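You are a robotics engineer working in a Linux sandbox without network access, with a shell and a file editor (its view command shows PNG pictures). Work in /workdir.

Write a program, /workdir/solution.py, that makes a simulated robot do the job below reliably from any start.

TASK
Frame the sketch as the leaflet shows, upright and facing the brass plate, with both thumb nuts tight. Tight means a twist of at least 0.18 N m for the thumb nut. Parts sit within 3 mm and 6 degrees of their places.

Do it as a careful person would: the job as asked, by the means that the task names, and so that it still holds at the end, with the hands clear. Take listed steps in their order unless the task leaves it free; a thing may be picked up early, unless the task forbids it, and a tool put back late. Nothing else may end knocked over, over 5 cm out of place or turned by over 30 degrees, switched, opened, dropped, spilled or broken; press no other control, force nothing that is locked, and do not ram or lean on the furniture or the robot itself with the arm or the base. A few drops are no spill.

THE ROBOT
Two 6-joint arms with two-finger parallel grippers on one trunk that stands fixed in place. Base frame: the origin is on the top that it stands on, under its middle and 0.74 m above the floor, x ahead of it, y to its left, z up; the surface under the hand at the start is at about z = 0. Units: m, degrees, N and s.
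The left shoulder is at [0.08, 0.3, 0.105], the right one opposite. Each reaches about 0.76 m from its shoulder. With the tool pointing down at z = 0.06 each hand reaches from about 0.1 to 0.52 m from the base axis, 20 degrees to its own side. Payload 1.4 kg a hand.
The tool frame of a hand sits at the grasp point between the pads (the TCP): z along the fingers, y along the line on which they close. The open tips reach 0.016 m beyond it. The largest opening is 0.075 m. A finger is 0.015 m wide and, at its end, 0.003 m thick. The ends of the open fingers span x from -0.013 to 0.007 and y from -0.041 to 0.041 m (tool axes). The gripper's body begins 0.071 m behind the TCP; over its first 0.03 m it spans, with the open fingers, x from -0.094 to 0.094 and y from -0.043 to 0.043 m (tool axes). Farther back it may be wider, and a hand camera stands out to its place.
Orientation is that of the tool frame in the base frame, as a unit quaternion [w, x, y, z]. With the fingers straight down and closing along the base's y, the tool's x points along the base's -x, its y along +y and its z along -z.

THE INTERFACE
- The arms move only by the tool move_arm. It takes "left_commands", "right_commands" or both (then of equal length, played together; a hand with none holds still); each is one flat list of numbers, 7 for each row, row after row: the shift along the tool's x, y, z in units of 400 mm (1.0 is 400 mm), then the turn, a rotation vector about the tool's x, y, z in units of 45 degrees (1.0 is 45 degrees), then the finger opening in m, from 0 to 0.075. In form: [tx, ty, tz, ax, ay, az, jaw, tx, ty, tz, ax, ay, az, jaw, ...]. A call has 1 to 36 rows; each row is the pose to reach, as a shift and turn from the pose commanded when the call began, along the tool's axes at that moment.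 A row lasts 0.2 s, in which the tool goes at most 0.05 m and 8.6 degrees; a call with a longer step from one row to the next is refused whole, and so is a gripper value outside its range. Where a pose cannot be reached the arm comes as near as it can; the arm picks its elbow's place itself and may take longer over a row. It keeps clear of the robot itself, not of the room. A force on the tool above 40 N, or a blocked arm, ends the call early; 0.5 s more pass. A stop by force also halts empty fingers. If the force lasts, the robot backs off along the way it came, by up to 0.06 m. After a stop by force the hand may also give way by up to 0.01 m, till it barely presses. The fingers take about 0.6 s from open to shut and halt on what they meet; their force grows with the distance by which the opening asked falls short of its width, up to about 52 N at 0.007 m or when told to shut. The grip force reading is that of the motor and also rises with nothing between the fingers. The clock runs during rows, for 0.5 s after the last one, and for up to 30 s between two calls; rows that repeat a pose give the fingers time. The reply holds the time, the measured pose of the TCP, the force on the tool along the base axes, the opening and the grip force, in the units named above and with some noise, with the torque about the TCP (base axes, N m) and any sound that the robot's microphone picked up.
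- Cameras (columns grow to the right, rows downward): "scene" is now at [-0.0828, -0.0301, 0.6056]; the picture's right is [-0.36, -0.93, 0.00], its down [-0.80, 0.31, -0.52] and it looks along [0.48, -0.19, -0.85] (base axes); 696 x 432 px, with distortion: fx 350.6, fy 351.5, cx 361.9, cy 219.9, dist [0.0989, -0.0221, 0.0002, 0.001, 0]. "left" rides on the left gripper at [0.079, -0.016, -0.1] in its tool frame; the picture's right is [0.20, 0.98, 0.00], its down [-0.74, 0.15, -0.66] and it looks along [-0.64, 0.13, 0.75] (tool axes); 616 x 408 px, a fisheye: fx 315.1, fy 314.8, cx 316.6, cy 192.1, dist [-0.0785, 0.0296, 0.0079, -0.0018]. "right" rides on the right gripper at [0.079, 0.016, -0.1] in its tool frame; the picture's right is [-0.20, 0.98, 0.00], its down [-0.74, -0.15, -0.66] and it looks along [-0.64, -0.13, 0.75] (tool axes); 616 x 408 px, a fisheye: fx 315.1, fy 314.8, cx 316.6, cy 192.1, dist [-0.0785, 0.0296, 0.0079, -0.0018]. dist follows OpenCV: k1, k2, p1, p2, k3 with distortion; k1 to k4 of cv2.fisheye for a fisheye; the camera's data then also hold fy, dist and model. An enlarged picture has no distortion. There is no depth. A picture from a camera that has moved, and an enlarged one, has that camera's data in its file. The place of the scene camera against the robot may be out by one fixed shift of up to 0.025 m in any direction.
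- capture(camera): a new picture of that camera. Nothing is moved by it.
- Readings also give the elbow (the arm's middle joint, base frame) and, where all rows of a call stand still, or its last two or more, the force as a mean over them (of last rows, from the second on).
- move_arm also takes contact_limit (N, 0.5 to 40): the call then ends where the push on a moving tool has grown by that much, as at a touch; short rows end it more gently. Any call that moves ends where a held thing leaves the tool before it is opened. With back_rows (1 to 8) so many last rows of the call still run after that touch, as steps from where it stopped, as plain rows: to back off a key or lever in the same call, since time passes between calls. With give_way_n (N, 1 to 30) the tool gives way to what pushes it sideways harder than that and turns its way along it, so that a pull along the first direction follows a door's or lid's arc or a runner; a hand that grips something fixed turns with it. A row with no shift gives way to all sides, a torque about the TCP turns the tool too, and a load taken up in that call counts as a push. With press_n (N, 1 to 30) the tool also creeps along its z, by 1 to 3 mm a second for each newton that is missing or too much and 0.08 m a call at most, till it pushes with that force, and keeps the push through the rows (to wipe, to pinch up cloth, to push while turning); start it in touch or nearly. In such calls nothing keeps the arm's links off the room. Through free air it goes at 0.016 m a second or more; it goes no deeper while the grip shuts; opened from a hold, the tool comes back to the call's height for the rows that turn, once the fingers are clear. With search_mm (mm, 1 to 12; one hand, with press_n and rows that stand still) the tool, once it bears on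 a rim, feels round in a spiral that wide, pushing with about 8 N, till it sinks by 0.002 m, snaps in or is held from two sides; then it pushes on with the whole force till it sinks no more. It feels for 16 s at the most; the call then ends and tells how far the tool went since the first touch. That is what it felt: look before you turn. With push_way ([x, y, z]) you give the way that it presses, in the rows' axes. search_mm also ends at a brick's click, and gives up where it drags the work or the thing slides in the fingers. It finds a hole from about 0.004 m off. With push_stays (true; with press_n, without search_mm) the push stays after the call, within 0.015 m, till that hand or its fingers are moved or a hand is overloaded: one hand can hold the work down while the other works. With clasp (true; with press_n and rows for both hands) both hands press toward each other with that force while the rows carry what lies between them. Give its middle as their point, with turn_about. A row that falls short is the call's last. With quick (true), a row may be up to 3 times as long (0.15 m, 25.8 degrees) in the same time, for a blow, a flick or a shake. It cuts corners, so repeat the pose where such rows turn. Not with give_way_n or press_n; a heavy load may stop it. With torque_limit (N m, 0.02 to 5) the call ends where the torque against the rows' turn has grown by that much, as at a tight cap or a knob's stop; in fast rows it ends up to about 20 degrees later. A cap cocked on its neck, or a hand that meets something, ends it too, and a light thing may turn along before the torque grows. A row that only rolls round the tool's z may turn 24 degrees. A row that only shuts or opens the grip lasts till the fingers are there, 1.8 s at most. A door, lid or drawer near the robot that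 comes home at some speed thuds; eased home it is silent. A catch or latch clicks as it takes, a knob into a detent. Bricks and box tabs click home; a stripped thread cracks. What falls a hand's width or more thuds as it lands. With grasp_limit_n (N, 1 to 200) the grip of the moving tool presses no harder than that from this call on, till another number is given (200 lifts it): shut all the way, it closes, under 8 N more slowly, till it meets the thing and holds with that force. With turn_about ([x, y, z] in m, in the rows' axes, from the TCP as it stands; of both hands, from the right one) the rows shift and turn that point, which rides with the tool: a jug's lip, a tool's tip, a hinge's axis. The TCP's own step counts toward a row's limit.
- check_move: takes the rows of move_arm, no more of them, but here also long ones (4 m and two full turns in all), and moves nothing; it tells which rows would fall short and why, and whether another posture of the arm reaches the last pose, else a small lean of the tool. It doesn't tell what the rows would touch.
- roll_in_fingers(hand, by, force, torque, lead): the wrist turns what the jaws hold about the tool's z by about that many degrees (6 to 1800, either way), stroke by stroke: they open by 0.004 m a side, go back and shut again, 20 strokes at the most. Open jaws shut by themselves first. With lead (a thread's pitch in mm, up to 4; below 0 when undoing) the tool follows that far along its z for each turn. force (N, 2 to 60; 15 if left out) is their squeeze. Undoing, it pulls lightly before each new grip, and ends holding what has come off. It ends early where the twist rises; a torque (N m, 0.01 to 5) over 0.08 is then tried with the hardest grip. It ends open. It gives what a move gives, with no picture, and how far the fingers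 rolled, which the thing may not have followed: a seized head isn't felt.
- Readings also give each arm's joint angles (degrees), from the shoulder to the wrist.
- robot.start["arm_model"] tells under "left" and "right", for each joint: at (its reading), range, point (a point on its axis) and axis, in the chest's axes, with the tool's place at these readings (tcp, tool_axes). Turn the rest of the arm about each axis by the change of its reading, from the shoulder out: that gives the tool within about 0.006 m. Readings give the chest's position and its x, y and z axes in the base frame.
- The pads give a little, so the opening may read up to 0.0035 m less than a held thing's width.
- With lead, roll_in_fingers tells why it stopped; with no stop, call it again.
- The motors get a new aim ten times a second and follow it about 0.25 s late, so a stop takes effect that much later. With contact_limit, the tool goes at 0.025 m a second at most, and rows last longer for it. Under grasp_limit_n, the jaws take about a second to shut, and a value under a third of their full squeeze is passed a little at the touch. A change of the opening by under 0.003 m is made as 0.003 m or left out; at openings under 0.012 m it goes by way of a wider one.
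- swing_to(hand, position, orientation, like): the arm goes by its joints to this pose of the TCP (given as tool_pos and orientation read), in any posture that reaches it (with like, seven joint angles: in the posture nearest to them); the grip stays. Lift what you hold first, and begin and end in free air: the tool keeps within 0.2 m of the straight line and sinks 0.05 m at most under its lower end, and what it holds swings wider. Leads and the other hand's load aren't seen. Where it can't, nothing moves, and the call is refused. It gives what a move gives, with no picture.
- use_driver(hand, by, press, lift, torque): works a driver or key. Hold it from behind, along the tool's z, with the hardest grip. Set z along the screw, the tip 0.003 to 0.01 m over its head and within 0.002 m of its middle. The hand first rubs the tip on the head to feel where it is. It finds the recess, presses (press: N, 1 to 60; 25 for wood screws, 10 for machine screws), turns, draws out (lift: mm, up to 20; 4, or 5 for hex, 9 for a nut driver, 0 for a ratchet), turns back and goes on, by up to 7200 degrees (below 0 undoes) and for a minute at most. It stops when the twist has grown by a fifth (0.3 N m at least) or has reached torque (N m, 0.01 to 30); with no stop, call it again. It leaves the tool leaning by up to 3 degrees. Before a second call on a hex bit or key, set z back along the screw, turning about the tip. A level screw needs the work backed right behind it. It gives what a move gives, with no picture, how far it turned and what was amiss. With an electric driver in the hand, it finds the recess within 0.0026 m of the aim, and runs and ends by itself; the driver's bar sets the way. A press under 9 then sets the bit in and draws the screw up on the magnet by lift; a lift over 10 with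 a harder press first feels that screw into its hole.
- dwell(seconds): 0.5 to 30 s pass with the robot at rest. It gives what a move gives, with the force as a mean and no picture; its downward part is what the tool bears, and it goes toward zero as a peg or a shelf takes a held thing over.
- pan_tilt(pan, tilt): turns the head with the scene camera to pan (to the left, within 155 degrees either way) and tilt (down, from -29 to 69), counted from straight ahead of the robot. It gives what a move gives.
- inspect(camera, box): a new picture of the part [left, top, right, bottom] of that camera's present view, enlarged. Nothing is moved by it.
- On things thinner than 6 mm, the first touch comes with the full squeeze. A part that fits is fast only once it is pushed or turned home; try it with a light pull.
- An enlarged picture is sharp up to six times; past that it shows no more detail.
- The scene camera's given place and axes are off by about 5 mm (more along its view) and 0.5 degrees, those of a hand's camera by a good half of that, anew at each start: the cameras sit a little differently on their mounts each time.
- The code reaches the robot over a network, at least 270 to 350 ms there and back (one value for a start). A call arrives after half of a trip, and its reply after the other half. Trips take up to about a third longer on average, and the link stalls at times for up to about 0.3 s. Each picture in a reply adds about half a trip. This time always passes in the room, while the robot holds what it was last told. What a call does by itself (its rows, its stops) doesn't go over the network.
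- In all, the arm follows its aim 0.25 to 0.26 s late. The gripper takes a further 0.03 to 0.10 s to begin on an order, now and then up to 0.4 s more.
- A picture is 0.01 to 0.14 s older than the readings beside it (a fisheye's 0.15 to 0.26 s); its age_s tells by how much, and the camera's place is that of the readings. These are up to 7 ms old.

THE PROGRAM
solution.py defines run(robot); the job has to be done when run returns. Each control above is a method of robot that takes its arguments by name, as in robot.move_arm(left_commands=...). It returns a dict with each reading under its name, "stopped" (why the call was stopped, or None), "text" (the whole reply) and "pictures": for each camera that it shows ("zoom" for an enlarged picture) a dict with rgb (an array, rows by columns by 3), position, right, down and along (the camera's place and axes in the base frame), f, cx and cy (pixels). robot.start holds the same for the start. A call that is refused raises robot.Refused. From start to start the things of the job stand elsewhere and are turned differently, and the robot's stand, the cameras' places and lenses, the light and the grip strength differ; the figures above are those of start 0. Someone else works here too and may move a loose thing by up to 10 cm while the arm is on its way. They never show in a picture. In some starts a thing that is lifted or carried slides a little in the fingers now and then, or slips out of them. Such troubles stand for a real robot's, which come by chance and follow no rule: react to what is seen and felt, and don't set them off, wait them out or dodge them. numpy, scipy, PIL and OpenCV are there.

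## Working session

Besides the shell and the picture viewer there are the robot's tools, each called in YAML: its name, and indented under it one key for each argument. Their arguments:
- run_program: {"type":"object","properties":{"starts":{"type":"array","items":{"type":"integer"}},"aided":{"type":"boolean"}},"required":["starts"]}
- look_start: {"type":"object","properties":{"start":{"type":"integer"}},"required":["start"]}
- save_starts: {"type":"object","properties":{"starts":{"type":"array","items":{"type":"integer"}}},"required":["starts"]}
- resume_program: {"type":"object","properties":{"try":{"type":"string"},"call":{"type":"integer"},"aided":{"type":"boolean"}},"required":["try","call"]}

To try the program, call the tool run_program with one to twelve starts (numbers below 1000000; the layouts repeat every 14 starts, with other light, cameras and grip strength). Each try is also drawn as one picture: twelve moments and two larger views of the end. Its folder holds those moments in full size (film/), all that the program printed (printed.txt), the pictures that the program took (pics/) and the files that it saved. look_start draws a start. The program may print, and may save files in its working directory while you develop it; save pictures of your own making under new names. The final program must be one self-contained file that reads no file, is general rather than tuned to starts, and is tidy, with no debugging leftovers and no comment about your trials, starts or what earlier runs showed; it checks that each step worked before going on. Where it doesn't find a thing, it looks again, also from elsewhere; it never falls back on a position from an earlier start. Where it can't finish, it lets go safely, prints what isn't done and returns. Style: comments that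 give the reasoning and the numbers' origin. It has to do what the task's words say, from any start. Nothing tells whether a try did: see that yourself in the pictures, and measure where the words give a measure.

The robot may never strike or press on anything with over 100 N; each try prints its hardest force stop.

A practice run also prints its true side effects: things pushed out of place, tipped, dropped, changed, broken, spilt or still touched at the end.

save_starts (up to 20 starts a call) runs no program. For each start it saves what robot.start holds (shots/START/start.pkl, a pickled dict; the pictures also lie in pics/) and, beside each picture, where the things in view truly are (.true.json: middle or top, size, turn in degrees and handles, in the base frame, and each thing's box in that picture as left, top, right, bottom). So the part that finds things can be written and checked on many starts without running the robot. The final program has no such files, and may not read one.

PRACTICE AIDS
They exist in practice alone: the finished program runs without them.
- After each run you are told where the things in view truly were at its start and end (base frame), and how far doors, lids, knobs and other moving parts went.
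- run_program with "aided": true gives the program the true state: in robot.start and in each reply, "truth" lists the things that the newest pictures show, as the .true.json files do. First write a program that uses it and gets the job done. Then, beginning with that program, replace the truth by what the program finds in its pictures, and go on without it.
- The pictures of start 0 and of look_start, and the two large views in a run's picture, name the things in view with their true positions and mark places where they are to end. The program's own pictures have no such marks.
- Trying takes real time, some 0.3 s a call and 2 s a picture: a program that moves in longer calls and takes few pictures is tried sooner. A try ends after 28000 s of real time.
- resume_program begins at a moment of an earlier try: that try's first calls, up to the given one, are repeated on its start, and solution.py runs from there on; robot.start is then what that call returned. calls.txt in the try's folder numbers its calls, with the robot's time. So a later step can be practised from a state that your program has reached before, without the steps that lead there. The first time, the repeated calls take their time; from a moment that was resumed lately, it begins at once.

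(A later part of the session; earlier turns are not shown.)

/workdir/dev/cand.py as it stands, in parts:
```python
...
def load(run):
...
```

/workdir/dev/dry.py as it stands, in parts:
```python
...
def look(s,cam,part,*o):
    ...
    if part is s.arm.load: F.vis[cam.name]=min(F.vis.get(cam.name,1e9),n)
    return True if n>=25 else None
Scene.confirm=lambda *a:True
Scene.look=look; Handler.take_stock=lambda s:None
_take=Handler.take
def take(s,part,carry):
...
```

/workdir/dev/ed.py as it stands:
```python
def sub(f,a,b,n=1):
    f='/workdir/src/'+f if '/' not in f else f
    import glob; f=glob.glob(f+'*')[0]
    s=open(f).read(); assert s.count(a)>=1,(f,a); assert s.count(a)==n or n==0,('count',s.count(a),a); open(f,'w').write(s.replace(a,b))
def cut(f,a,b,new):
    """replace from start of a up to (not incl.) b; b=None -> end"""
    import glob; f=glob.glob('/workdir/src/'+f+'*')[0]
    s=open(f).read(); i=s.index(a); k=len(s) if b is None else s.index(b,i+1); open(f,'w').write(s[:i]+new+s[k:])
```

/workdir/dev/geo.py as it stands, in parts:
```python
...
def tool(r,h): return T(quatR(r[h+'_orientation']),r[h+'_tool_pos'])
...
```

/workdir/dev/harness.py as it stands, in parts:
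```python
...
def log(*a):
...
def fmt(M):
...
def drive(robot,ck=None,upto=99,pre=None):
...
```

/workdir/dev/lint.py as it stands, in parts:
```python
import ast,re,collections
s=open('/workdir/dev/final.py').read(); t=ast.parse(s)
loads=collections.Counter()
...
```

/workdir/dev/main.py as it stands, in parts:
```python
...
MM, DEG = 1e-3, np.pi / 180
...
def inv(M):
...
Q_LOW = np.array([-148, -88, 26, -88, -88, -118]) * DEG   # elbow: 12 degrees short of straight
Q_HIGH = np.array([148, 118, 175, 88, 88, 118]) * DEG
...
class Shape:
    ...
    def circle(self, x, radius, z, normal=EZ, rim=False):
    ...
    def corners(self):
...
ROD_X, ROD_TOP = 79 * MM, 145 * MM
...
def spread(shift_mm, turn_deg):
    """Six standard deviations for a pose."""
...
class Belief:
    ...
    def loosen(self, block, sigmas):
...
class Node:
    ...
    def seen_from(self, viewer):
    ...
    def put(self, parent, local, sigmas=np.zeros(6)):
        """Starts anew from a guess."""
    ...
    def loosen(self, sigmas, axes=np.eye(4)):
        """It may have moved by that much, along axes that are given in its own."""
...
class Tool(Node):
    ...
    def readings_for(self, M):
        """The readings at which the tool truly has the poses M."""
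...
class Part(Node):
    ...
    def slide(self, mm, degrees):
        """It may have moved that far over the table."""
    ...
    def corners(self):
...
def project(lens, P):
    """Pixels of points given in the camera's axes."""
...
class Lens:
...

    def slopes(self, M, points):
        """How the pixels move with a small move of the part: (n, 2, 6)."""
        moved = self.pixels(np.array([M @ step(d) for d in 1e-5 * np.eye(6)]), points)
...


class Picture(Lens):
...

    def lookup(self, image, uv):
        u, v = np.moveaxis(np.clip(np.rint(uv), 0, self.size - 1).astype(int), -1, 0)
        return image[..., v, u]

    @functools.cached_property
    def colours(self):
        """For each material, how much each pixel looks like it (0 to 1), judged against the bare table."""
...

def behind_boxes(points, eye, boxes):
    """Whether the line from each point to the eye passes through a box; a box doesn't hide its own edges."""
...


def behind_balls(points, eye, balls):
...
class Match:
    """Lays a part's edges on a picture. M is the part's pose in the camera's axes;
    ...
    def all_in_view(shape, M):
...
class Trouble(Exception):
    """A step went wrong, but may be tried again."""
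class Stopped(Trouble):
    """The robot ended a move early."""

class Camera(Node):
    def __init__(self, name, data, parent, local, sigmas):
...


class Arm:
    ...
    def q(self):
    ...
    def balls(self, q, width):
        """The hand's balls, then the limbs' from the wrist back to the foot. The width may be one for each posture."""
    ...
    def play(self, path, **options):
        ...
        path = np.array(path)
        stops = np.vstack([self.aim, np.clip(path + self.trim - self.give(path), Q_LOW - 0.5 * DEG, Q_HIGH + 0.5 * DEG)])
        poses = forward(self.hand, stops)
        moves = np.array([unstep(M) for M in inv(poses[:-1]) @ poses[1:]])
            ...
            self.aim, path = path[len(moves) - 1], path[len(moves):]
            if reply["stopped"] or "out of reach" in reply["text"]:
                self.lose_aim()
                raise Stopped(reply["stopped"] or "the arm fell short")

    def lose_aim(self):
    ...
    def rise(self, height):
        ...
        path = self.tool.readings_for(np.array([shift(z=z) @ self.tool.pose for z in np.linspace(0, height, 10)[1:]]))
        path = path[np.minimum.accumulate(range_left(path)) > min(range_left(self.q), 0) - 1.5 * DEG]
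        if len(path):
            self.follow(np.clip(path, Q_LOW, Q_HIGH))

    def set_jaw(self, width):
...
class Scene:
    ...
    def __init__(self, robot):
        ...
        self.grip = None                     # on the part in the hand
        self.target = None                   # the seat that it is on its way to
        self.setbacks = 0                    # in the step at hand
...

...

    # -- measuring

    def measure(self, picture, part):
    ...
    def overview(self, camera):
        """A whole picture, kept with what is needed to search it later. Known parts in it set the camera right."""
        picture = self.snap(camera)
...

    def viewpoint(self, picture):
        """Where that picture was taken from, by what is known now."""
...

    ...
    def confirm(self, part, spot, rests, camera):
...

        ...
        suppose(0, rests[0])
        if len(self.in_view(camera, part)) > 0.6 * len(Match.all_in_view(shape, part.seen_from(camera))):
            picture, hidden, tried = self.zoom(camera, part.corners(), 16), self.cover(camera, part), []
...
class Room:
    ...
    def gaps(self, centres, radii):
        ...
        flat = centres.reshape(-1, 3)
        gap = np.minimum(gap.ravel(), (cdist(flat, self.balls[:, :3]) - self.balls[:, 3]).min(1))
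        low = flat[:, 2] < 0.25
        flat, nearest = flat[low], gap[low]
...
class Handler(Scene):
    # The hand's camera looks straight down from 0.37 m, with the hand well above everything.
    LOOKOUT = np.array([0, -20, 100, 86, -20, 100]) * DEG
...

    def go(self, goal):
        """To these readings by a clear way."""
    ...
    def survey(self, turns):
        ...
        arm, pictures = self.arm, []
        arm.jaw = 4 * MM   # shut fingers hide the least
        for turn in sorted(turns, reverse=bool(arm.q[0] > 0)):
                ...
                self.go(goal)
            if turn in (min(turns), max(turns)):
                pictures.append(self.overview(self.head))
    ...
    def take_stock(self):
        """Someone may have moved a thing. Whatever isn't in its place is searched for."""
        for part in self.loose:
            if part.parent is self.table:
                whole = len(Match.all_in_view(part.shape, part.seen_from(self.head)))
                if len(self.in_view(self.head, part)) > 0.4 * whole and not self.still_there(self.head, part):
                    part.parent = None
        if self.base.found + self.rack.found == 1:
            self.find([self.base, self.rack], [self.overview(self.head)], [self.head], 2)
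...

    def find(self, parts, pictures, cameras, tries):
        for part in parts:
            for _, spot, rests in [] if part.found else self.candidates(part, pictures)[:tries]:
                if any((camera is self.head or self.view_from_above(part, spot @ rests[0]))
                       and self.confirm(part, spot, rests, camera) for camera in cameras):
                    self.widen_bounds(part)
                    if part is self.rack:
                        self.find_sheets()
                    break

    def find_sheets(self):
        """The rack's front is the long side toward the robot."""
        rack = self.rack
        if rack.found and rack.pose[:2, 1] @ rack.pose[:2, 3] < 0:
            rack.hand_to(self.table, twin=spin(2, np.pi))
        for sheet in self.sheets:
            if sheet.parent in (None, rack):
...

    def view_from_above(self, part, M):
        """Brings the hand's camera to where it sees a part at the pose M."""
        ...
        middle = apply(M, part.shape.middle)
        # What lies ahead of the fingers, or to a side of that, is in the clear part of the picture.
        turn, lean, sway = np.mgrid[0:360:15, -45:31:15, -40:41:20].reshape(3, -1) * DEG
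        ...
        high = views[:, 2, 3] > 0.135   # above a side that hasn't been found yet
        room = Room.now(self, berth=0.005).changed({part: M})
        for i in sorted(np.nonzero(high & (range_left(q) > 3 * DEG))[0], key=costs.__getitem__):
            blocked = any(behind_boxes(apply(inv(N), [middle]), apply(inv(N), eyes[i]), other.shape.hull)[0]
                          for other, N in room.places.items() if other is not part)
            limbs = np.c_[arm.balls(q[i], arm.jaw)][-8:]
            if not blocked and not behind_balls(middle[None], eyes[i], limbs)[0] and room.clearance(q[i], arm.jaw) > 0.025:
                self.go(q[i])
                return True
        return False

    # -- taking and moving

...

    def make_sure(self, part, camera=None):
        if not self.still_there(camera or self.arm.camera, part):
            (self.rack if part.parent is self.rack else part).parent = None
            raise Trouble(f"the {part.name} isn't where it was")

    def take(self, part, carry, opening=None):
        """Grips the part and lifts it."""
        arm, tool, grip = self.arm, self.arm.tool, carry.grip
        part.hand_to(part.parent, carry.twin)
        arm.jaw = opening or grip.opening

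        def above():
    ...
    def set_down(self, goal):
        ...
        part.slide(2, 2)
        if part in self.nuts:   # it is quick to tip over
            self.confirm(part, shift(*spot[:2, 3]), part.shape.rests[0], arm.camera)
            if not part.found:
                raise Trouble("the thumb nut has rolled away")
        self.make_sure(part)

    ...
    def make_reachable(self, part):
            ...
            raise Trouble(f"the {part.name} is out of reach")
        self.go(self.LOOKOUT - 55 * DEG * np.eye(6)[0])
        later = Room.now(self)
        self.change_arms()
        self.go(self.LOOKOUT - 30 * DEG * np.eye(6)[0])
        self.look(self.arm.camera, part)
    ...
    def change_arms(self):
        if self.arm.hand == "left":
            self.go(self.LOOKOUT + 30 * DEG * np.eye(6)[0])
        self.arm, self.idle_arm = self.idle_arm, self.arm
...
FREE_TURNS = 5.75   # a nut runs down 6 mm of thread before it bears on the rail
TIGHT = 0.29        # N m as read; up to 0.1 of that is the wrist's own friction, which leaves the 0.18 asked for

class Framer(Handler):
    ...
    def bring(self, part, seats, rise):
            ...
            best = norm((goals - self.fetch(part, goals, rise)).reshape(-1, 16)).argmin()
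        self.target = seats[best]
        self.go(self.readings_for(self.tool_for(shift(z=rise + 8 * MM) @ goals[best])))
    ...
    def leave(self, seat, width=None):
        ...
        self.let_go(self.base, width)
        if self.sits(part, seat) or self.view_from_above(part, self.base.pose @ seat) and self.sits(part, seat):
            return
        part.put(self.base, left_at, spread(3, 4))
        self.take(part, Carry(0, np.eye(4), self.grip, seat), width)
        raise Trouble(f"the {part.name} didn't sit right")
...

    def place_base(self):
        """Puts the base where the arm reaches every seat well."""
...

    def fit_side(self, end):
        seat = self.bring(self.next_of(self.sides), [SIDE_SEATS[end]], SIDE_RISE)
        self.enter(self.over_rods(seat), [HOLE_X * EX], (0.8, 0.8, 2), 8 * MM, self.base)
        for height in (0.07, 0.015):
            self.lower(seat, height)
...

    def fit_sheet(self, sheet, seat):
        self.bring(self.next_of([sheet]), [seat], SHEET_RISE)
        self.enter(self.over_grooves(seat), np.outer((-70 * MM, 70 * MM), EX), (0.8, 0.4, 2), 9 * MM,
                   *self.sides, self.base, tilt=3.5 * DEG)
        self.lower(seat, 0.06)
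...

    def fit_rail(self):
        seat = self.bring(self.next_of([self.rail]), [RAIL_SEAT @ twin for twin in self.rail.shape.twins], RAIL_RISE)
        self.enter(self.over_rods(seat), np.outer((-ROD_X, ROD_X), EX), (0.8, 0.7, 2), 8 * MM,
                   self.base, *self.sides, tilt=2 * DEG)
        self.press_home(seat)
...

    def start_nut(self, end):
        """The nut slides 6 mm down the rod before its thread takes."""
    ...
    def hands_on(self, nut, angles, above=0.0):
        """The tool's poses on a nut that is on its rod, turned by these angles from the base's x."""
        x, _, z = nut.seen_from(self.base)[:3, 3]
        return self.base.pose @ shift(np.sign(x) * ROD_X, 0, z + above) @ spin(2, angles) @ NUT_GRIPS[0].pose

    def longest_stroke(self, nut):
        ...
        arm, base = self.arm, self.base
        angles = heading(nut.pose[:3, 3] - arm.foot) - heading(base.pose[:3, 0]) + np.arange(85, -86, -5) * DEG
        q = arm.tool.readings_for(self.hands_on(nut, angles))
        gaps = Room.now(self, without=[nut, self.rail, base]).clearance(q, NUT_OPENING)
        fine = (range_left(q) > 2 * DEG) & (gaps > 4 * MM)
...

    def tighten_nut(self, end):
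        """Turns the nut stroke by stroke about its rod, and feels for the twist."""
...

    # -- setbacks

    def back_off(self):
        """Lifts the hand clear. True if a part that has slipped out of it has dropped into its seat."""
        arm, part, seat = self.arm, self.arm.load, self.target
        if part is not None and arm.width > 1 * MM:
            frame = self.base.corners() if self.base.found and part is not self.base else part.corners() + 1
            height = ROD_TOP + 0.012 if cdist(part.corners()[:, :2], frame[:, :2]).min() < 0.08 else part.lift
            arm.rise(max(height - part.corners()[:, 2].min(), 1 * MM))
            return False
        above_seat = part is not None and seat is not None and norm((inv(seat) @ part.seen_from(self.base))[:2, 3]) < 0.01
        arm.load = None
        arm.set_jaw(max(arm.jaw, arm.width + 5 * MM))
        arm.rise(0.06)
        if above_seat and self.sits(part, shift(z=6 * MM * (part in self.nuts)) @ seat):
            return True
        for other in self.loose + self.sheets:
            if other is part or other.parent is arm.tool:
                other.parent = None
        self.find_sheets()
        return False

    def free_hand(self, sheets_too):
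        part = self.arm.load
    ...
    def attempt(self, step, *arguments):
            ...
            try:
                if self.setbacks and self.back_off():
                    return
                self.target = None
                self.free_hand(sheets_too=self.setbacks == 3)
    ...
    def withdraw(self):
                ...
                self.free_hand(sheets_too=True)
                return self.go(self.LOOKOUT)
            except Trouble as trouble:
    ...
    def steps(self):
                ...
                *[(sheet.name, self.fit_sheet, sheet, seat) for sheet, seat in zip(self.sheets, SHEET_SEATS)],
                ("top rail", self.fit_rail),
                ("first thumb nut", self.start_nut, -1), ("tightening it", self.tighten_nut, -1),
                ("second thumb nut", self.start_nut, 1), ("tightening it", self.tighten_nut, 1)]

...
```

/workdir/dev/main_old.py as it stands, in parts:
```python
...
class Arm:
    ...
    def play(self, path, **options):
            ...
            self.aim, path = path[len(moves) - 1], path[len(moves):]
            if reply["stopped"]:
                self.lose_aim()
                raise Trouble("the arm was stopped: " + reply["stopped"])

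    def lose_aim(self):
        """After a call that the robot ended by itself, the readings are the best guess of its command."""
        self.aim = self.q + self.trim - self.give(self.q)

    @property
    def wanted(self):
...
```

```bash
cd /workdir && cat > /tmp/e1.py <<'EOF'
import sys; sys.path.insert(0,'/workdir/dev')
from ed import *
# ---- joint ends
sub('50','''        stops = np.vstack([self.aim, np.clip(path + self.trim - self.give(path), Q_LOW - 0.5 * DEG, Q_HIGH + 0.5 * DEG)])
''','''        # A command beyond a joint's end would be changed by the robot, and the rows would then count from elsewhere.
        stops = np.vstack([self.aim, np.clip(path + self.trim - self.give(path), Q_LOW + 0.5 * DEG, Q_HIGH - 0.5 * DEG)])
''')
sub('50','''            if reply["stopped"] or "out of reach" in reply["text"]:
                self.lose_aim()
                raise Stopped(reply["stopped"] or "the arm fell short")
''','''            if reply["stopped"]:
                self.lose_aim()
                raise Stopped(reply["stopped"])
            if "out of reach" in reply["text"]:
                self.lose_aim()
                # The command now lies at a joint's end, though friction holds the joint short of it.
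                self.aim = np.select([self.aim < Q_LOW + 3 * DEG, self.aim > Q_HIGH - 3 * DEG], [Q_LOW, Q_HIGH], self.aim)
                raise FellShort("the arm fell short")
''')
sub('50','''class Camera(Node):''','''class FellShort(Stopped):
    """A row was out of reach."""


class Camera(Node):''')
sub('50','''        path = path[np.minimum.accumulate(range_left(path)) > min(range_left(self.q), 0) - 1.5 * DEG]
        if len(path):
            self.follow(np.clip(path, Q_LOW, Q_HIGH))
''','''        path = path[np.minimum.accumulate(range_left(path)) > min(range_left(self.q) - 1.5 * DEG, 0)]
        if len(path):
            with contextlib.suppress(FellShort):
                self.follow(np.clip(path, Q_LOW, Q_HIGH))
''')
# ---- light overviews
sub('40','''    def lookup(self, image, uv):
        u, v = np.moveaxis(np.clip(np.rint(uv), 0, self.size - 1).astype(int), -1, 0)
        return image[..., v, u]

''','')
sub('40','''    def slopes(self, M, points):
        """How the pixels''','''    def lookup(self, image, uv):
        u, v = np.moveaxis(np.clip(np.rint(uv), 0, self.size - 1).astype(int), -1, 0)
        return image[..., v, u]

    def slopes(self, M, points):
        """How the pixels''')
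sub('40','''def behind_boxes(''','''class Overview(Lens):
    """What is kept of a whole picture to search it later: its colours, the arm's posture,
    and which pixels the robot's balls (in the camera's axes) leave free."""

    def __init__(self, picture, q, balls):
        super().__init__(picture.data)
        self.camera, self.colours, self.q = picture.camera, picture.colours, q
        self.free = np.ones(self.size[::-1], np.float32)
        for ball in balls[balls[:, 2] > 0.2 * norm(balls[:, :3])]:
            uv = project(self.data, ball[:3])
            rim = project(self.data, ball[:3] + 1.1 * ball[3] * np.vstack([np.eye(3), -np.eye(3)]))
            cv2.circle(self.free, uv.astype(int).tolist(), int(min(np.percentile(norm(rim - uv), 70) + 3, 200)), 0, -1)


def behind_boxes(''')
cut('60','''        """A whole picture, kept with''','''    def viewpoint''','''        """Known parts in the picture set the camera right."""
        picture = self.snap(camera)
        for part in (self.base, self.rack, self.rail):
            if part.parent is self.table and len(self.in_view(camera, part)) > 300:
                self.measure(picture, part)
        return Overview(picture, self.arm.q, self.balls_before(camera))

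''')
sub('70','''        gap = np.minimum(gap.ravel(), (cdist(flat, self.balls[:, :3]) - self.balls[:, 3]).min(1))
''','''        chunks = np.array_split(flat, len(flat) // 5000 + 1)
        gap = np.minimum(gap.ravel(), np.concatenate([(cdist(chunk, self.balls[:, :3]) - self.balls[:, 3]).min(1)
                                                      for chunk in chunks]))
''')
# ---- how much of a part has to be in view
sub('60','''    # -- measuring
''','''    def well_in_view(self, camera, part, share):
        """That share of its edges is in view, or half a metre of them: the frame hides much of the base."""
        whole = len(Match.all_in_view(part.shape, part.seen_from(camera)))
        return len(self.in_view(camera, part)) > min(share * whole, 500)

    # -- measuring
''')
sub('60','''        if len(self.in_view(camera, part)) > 0.6 * len(Match.all_in_view(shape, part.seen_from(camera))):''','''        if self.well_in_view(camera, part, 0.6):''')
sub('80','''            if part.parent is self.table:
                whole = len(Match.all_in_view(part.shape, part.seen_from(self.head)))
                if len(self.in_view(self.head, part)) > 0.4 * whole and not self.still_there(self.head, part):
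                    part.parent = None
''','''            if part.parent is self.table and self.well_in_view(self.head, part, 0.4) and not self.still_there(self.head, part):
                part.parent = None
''')
# ---- survey
cut('80','''        arm.jaw = 4 * MM   # shut fingers''','''            if turn in (min(turns)''','''        self.go(self.lookout(np.clip(arm.q[0] / DEG, min(turns), max(turns))))   # up first, for what isn't known
        arm.jaw = 4 * MM   # shut fingers hide the least
        for turn in sorted(turns, reverse=bool(arm.q[0] > 0)):
            arm.glide(self.lookout(turn))
''')
cut('80','''    # The hand's camera looks straight down''','''    def go(self''','''    LOOKOUT_TURNS = np.array([-90, -55, -20, 15, 50])   # the pictures overlap by half

    @staticmethod
    def lookout(turn):
        """The posture in which the hand's camera looks straight down from 0.37 m, well above everything."""
        return np.array([turn, -20, 100, 86, -20, 100]) * DEG

''')
sub('80','self.LOOKOUT - 55 * DEG * np.eye(6)[0]','self.lookout(-55)')
sub('80','self.LOOKOUT - 30 * DEG * np.eye(6)[0]','self.lookout(-30)')
sub('80','self.LOOKOUT + 30 * DEG * np.eye(6)[0]','self.lookout(30)')
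sub('90','self.go(self.LOOKOUT)','self.go(self.lookout(0))')
cut('80','''    def find(self, parts''','''    def find_sheets''','''    def find(self, parts, pictures, cameras, tries):
        """What is mounted on a base that has gone missing is found with that."""
        for part in [part for part in parts if part.parent is None]:
            for (_, spot, rests), camera in itertools.product(self.candidates(part, pictures)[:tries], cameras):
                part.put(self.table, spot @ rests[0])
                try:
                    found = (camera is self.head or self.view_from_above(part)) and self.confirm(part, spot, rests, camera)
                except Trouble:
                    found = False
                if found:
                    self.widen_bounds(part)
                    self.find_sheets() if part is self.rack else None
                    break
                part.parent = None

''')
sub('80','''                    self.find_sheets() if part is self.rack else None
''','''                    if part is self.rack:
                        self.find_sheets()
''')
sub('60','''                return True
        part.parent = None
        return False''','''                return True
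        return False''')
sub('80','''        if part in self.nuts:   # it is quick to tip over
            self.confirm(part, shift(*spot[:2, 3]), part.shape.rests[0], arm.camera)
            if not part.found:
                raise Trouble("the thumb nut has rolled away")
''','''        # A nut is quick to tip over.
        if part in self.nuts and not self.confirm(part, shift(*spot[:2, 3]), part.shape.rests[0], arm.camera):
            part.parent = None
            raise Trouble("the thumb nut has rolled away")
''')
cut('80','''    def view_from_above''','''        # What lies ahead of the fingers''','''    def view_from_above(self, part):
        """Brings the hand's camera to where it sees the part."""
        arm = self.arm
        middle = apply(part.pose, part.shape.middle)
''')
cut('80','''        room = Room.now(self, berth=0.005).changed({part: M})''','''    # -- taking and moving''','''        room = Room.now(self, berth=0.005)
        order = np.array(sorted(np.nonzero(high & (range_left(q) > 3 * DEG))[0], key=costs.__getitem__)[:1200], int)
        for i in order[room.clearance(q[order], arm.jaw) > 0.025] if len(order) else ():
            blocked = any(behind_boxes(apply(inv(M), [middle]), apply(inv(M), eyes[i]), other.shape.hull)[0]
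                          for other, M in room.places.items() if other is not part)
            if not blocked and not behind_balls(middle[None], eyes[i], np.c_[arm.balls(q[i], arm.jaw)][-8:])[0]:
                self.go(q[i])
                return True
        return False

''')
cut('80','''    def make_sure''','''    def take(self''','''    def make_sure(self, part, camera=None):
        if self.still_there(camera or self.arm.camera, part):
            return
        if part.parent is self.base:   # it may have gone with the base, or show better from the head
            self.make_sure(self.base, self.head)
            if self.look(self.head, part):
                return
        (self.rack if part.parent is self.rack else part).parent = None
        raise Trouble(f"the {part.name} isn't where it was")

''')
# ---- steps that can be repeated
sub('90','self.target = seats[best]','self.target = part, seats[best]')
sub('60','''        self.target = None                   # the seat that it is on its way to''','''        self.target = None                   # the part that is on its way into the frame, and its seat''')
sub('90','''        if self.sits(part, seat) or self.view_from_above(part, self.base.pose @ seat) and self.sits(part, seat):
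            return
        part.put(self.base, left_at, spread(3, 4))
''','''        if self.sits(part, seat) or self.view_from_above(part) and self.sits(part, seat):
            return
        part.put(self.base, left_at, spread(3, 4))
''')
sub('90','''    def place_base(self):''','''    def mounted(self, parts, end=0):
        """Those of the parts that are in the frame, at that end of the base."""
        return [part for part in parts if part.found and part.parent is self.base and part.local[0, 3] * end >= 0]

    def place_base(self):''')
sub('90','''    def fit_side(self, end):
''','''    def fit_side(self, end):
        if self.mounted(self.sides, end):
            return
''')
sub('90','''    def fit_sheet(self, sheet, seat):
''','''    def fit_sheet(self, sheet, seat):
        if self.mounted([sheet]):
            return
''')
sub('90','''    def fit_rail(self):
''','''    def fit_rail(self):
        if self.mounted([self.rail]):
            return
''')
sub('90','''    def start_nut(self, end):''','''    def fit_nut(self, end):
        if not self.mounted(self.nuts, end):
            self.start_nut(end)
        self.target = None
        self.tighten_nut(self.mounted(self.nuts, end)[0], end)

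    def start_nut(self, end):''')
cut('90','''    def tighten_nut(self, end):''','''    # -- setbacks''','''    def tighten_nut(self, nut, end):
        """Turns the nut stroke by stroke about its rod, and feels for the twist."""
        arm, base = self.arm, self.base
        first, last = self.longest_stroke(nut)
        arm.jaw, angle, twists, stood = NUT_OPENING, (first + last) / 2, [0.0], base.pose
        self.go(self.readings_for(self.hands_on(nut, angle, 0.025)))
        self.make_sure(nut)
        arm.straight(self.hands_on(nut, angle))

        def tight():
            """A reading is off by up to 0.04 N m, so one alone has to show that much more."""
            return sum(twists[-2:]) > 2 * TIGHT or twists[-1] > TIGHT + 0.04

        def in_vain():
            """Once the nut bears on the rail, the twist grows by 0.1 N m with each step, unless something turns along."""
            turned_along = abs(heading((inv(stood) @ base.pose)[:3, 0])) > 6 * DEG
            return turned_along or sum(twist > 0.15 for twist in twists) > 6 or len(twists) > 150

        while not tight() and not in_vain():
            self.turn_about(nut, angle, first)
            base.slide(0.3, 0.2)
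            nut.loosen(spread((0, 0, 0.3), 0))
            self.look(arm.camera, nut, self.rail)
            log("nut", fmt(nut.seen_from(base)), fmt(inv(self.hands_on(nut, first)) @ arm.tool.pose))
            arm.set_jaw(0)
            if abs(arm.width - 0.0245) > 3 * MM:
                raise Trouble("the fingers missed the thumb nut")
            angle = first if self.setbacks else np.clip(first - 2 * np.pi * (FREE_TURNS - nut.turns), last, first)
            if angle < first:
                self.turn_about(nut, first, angle, 1, torque_limit=0.2)
            while angle > last + 4 * DEG and not tight() and not in_vain():   # the rest goes in short steps
                start, angle = angle, max(angle - 10 * DEG, last)
                twists.append(self.turn_about(nut, start, angle, PUSH + 2 * self.setbacks))
                if twists[-1] > 0.15:
                    base.loosen(spread((0.7, 0.7, 0), (0, 0, 4)), shift(end * ROD_X))
                    self.look(self.head, base, self.rail)
            self.turn_about(nut, angle, angle)
            nut.turns += (first - angle) / (2 * np.pi)
            nut.local = shift(z=-LEAD * (first - angle) / (2 * np.pi)) @ nut.local
            arm.set_jaw(NUT_OPENING)
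        arm.rise(0.03)
        base.slide(1.5, 1.5)
        self.make_sure(base, self.head)
        if not tight():
            raise Trouble("the thumb nut doesn't get tight")
        if not self.sits(nut, NUT_SEATS[end]) and nut.turns < FREE_TURNS - 2:
            raise Unfinished("a thumb nut is tight before it is down")

''')
sub('90','''TIGHT = 0.29 ''','''PUSH = 18           # N; with half of that, the frame can turn along on the table from 0.26 N m on
TIGHT = 0.29 ''')
cut('90','''    def back_off(self):''','''    def free_hand''','''    def back_off(self):
        """Lifts the hand clear. A part that has left it is in its seat, or else has to be searched for."""
        arm, part = self.arm, self.arm.load
        if part is not None and arm.width > 1 * MM:
            frame = self.base.corners() if self.base.found and part is not self.base else part.corners() + 1
            height = ROD_TOP + 0.012 if cdist(part.corners()[:, :2], frame[:, :2]).min() < 0.08 else part.lift
            return arm.rise(max(height - part.corners()[:, 2].min(), 1 * MM))
        part, seat = self.target or (None, None)
        if part is not None and self.base.found and norm((inv(seat) @ part.seen_from(self.base))[:2, 3]) < 0.01:
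            part.put(self.base, seat)
        for other in self.parts():
            if other.parent is arm.tool:
                other.parent = None
        arm.load = None
        arm.set_jaw(max(arm.jaw, arm.width + 5 * MM))
        arm.rise(0.06)
        if part is not None and self.mounted([part]) and not self.sits(part, shift(z=6 * MM * (part in self.nuts)) @ seat):
            part.parent = None
        self.find_sheets()

''')
sub('90','''                if self.setbacks and self.back_off():
                    return
''','''                if self.setbacks:
                    self.back_off()
''')
sub('90','''                ("first thumb nut", self.start_nut, -1), ("tightening it", self.tighten_nut, -1),
                ("second thumb nut", self.start_nut, 1), ("tightening it", self.tighten_nut, 1)]''','''                ("first thumb nut", self.fit_nut, -1), ("second thumb nut", self.fit_nut, 1)]''')
sub('90','''                ("top rail", self.fit_rail),
                ("first thumb nut", self.fit_nut, -1),''','''                ("top rail", self.fit_rail), ("first thumb nut", self.fit_nut, -1),''')
EOF
python /tmp/e1.py && python dev/build.py && python dev/lint.py; grep -n "LOOKOUT\b\|view_from_above" dev/dry.py dev/harness.py; ls runs/048_start111/ck*
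```

```text
1671 127 if part.parent is self.table and self.well_in_view(self.head, part, 0.
runs/048_start111/ck_143_s3.pkl
runs/048_start111/ck_173_s4.pkl
runs/048_start111/ck_209_s5.pkl
runs/048_start111/ck_21_survey.pkl
runs/048_start111/ck_242_s6.pkl
runs/048_start111/ck_280_s7.pkl
runs/048_start111/ck_350_s8.pkl
runs/048_start111/ck_43_s1.pkl
runs/048_start111/ck_93_s2.pkl
```

```bash
cd /workdir && cat > /tmp/e2.py <<'EOF'
import sys; sys.path.insert(0,'/workdir/dev')
from ed import *
sub('80','''                try:
                    found = (camera is self.head or self.view_from_above(part)) and self.confirm(part, spot, rests, camera)
                except Trouble:
                    found = False
                if found:
''','''                if (camera is self.head or self.view_from_above(part)) and self.confirm(part, spot, rests, camera):
''')
sub('80','''        for part in self.loose:
            if part.parent is self.table and self.well_in_view(self.head, part, 0.4) and not self.still_there(self.head, part):
                part.parent = None
''','''        for part in [part for part in self.loose if part.parent is self.table]:
            if self.well_in_view(self.head, part, 0.4) and not self.still_there(self.head, part):
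                part.parent = None
''')
sub('90','''turned by these angles from the base's x."""
        x, _, z = nut.seen_from(self.base)[:3, 3]
        return self.base.pose @ shift(np.sign(x) * ROD_X, 0, z + above) @ spin(2, angles) @ NUT_GRIPS[0].pose
''','''turned to these headings."""
        (x, _, z), base = nut.seen_from(self.base)[:3, 3], self.base.pose
        return base @ shift(np.sign(x) * ROD_X, 0, z + above) @ spin(2, angles - heading(base[:3, 0])) @ NUT_GRIPS[0].pose
''')
sub('90',''' - heading(base.pose[:3, 0]) + np.arange(85''',''' + np.arange(85''')
sub('90','''        arm, base = self.arm, self.base
        angles = heading(''','''        arm = self.arm
        angles = heading(''')
sub('90','without=[nut, self.rail, base]','without=[nut, self.rail, self.base]')
EOF
python /tmp/e2.py && python dev/build.py && python dev/lint.py
cat > solution.py <<'EOF'
import sys; sys.path.insert(0,'/workdir/dev')
from harness import *
import resource
def pre(j): j.done=7
def run(robot):
    drive(robot,'048_start111/ck_350_s8.pkl',upto=8,pre=pre); log('RSS',resource.getrusage(resource.RUSAGE_SELF).ru_maxrss//1024)
EOF
```

```text
(no output)
```

resume_program:
  try: "048_start111"
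  call: 350
  aided: true

```text
start 111: the program ran to its end; ended at 1321 s after 134 calls; force stops 0; side effects: none; picture: runs/050_start111/film.png
truly, at the start (base frame, m): frame base middle [0.19, -0.1, 0.073], turned -99.0 degrees; frame side middle [0.329, -0.316, 0.051], turned -21.0 degrees; frame side middle [0.389, -0.367, 0.051], turned -34.0 degrees; ball and cone sketch middle [0.384, -0.115, 0.053], turned -73.0 degrees; window mount middle [0.346, -0.126, 0.053], turned -73.0 degrees; acrylic pane middle [0.308, -0.138, 0.053], turned -73.0 degrees; top rail middle [0.247, 0.132, 0.007], turned 163.0 degrees; thumb nut middle [0.1, -0.073, 0.009], turned 51.0 degrees; thumb nut middle [0.281, -0.276, 0.009], turned 174.0 degrees; manikin chest middle [0.301, 0.36, 0.05], turned -90.0 degrees; framing leaflet middle [0.552, -0.213, 0.133], turned -88.0 degrees; manikin forearm middle [0.231, 0.327, 0.052], turned -90.0 degrees; manikin forearm middle [0.231, 0.397, 0.052], turned -90.0 degrees; sheet rack middle [0.344, -0.127, 0.012], turned -73.0 degrees; manikin thigh middle [0.301, 0.475, 0.05], turned -90.0 degrees; peg board middle [0.233, 0.4, 0.021], turned -90.0 degrees
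truly, at the end (base frame, m): frame base middle [0.2, -0.054, 0.073], turned -95.0 degrees; frame side middle [0.207, 0.022, 0.067], turned 85.0 degrees; frame side middle [0.192, -0.129, 0.067], turned -96.0 degrees; ball and cone sketch middle [0.211, -0.055, 0.068], turned -96.0 degrees; window mount middle [0.2, -0.053, 0.068], turned -96.0 degrees; acrylic pane middle [0.189, -0.053, 0.068], turned -96.0 degrees; top rail middle [0.2, -0.053, 0.125], turned -96.0 degrees; thumb nut middle [0.1, -0.073, 0.009], turned 51.0 degrees; thumb nut middle [0.207, 0.025, 0.141], turned -108.0 degrees; manikin chest middle [0.301, 0.36, 0.05], turned -90.0 degrees; manikin forearm middle [0.231, 0.327, 0.052], turned -90.0 degrees; manikin forearm middle [0.231, 0.397, 0.052], turned -90.0 degrees; manikin thigh middle [0.301, 0.475, 0.05], turned -90.0 degrees; peg board middle [0.233, 0.4, 0.021], turned -90.0 degrees; manikin shin middle [0.238, 0.475, 0.05], turned -90.0 degrees; manikin upper arm middle [0.163, 0.363, 0.033], turned -90.0 degrees
```

```bash
cd /workdir && grep -v "see .* -$" runs/050_start111/log.txt | tail -36 | cut -c1-170; python - <<'EOF'
import json,glob
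d=json.load(open(glob.glob('/workdir/shots/0/pics/*scene.true.json')[0]))
for t in (d if isinstance(d,list) else d.get('things',d)): 
    if 'nut' in str(t) or 'base' in str(t): print(t)
EOF
```

```text
[453 438s]   turned -160 5.33 [-0.01, 0.02, 0.01] [0.3, 0.7, 0.8] 0.0378
[454 439s]    see right top rail True n38 q0.92 s1 c1.00 [-0.3 -0.7 -0.1] [ 0.  -0.   0.1]
[454 439s]    see right thumb nut True n153 q0.89 s0 c1.00 [-0.1  0.   0. ] [ 0. -0. -0.]
[454 439s] nut [-78.7   1.  133.7] [-0.4  0.1 -0. ] [-1.6 -1.7 -1.3] [ 0.2 -0.3 -0.2]
[457 446s]   turned 150 5.33 [-0.23, 0.1, 0.01] [0.8, 0.0, 0.6] 0.0242
[458 448s]   turned 10 5.33 [-0.08, -0.01, 0.03] [0.7, 1.5, 17.7] 0.0242
[459 450s]   turned 0 5.33 [-0.25, 0.09, 0.0] [1.0, -0.2, -0.4] 0.0242
[462 452s]   turned -160 5.78 [-0.02, 0.0, -0.01] [-0.2, -0.1, -0.2] 0.0381
[463 453s]    see right top rail True n40 q0.96 s0 c1.00 [ 0.2 -0.4  0.1] [ 0. -0. -0.]
[463 453s]    see right thumb nut True n155 q0.91 s0 c1.00 [-0.1  0.  -0. ] [-0. -0. -0.]
[463 453s] nut [-78.7   1.  133.2] [-0.4  0.1  0. ] [-0.6 -1.4 -0.8] [ 0.3 -0.   0. ]
[465 456s]   turned 10 5.78 [0.1, -0.08, -0.02] [-1.7, -2.6, 13.9] 0.0248
[466 458s]   turned 10 5.78 [0.11, -0.04, 0.02] [-0.7, -3.1, 12.7] 0.0248
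[467 459s]   turned 10 5.78 [0.13, -0.02, -0.03] [-1.1, -3.3, 13.6] 0.0248
[468 461s]   turned 10 5.78 [-0.09, 0.05, 0.03] [-1.3, -2.0, 15.3] 0.0248
[469 462s]   turned 10 5.78 [-0.26, 0.16, -0.01] [0.7, -1.0, 14.5] 0.0248
[470 464s]   turned 10 5.78 [0.05, 0.03, 0.01] [0.0, -2.7, 13.4] 0.0245
[471 466s]   turned 10 5.78 [0.1, 0.01, 0.0] [0.2, -1.8, 14.5] 0.0245
[472 467s]   turned 10 5.78 [-0.07, 0.19, 0.09] [0.4, -2.0, 14.8] 0.0245
[473 469s]   turned 10 5.78 [0.05, 0.17, 0.07] [0.2, -0.8, 14.1] 0.0245
[474 470s]   turned 10 5.78 [-0.03, 0.13, 0.08] [0.4, 0.7, 16.9] 0.0245
[475 472s]   turned 10 5.78 [0.01, 0.17, 0.25] [1.9, -0.3, 15.9] 0.0242
[476 473s]    see scene top rail True n288 q0.86 s2 c1.00 [-0.5 -2.  -0. ] [-0.  -0.  -0.1]
[476 473s]    see scene base True n234 q0.95 s1 c0.69 [-0.3  0.1 -0. ] [0.  0.1 0.1]
[477 474s]   turned 10 5.78 [0.05, 0.24, 0.36] [3.1, 0.6, 16.7] 0.0242
[478 475s]    see scene top rail True n316 q0.88 s0 c1.00 [ 0.  -0.1  0. ] [-0.  0.  0.]
[478 475s]    see scene base True n222 q0.95 s0 c0.62 [-0.   0.1  0. ] [0. 0. 0.]
[479 478s]   turned 0 5.78 [-0.23, 0.06, 0.21] [-0.2, -0.2, 0.6] 0.0242
[482 480s]    see scene base True n229 q0.96 s0 c0.69 [-0. -0.  0.] [-0. -0. -0.]
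[483 480s]    see right thumb nut True n151 q0.86 s1 c1.00 [0.1 0.9 0.7] [-0.3 -0.   0.1]
[484 481s]    see scene base True n12 q0.92 s0 c1.00 [-0. -0.  0.] [ 0.  0. -0.]
[484 481s]    see scene thumb nut True n41 q0.87 s0 c1.00 [-0.1 -0.1 -0.1] [0. 0. 0.]
[484 481s] seated [True, True] [-0.1  0.1  0.4] [-0.3 -0.1  0.2]
[484 481s] CHECKPOINT s8
[484 481s] DONE
[484 481s] RSS 213
{'name': 'frame base', 'centre': [0.248, -0.14, 0.073], 'size': [0.21, 0.08, 0.145], 'yaw': -89.0, 'tilt': 0, 'foot_top_z': [0.0, 0.145], 'box': [297, 177, 410, 269]}
{'name': 'thumb nut', 'centre': [0.113, -0.113, 0.009], 'size': [0.026, 0.026, 0.018], 'yaw': -145.0, 'tilt': 0, 'foot_top_z': [0.0, 0.018], 'box': [360, 289, 375, 305]}
{'name': 'thumb nut', 'centre': [0.361, -0.305, 0.009], 'size': [0.026, 0.026, 0.018], 'yaw': 15.0, 'tilt': 0, 'foot_top_z': [0.0, 0.018], 'box': [398, 161, 410, 173]}
```

```bash
cd /workdir && cat > dev/wrap.py <<'EOF'
import sys; sys.path.insert(0,'/workdir/dev')
from harness import *
import resource
def run(robot):
    drive(robot); log('RSS',resource.getrusage(resource.RUSAGE_SELF).ru_maxrss//1024)
EOF
python dev/build.py wrap
```

```text
(no output)
```

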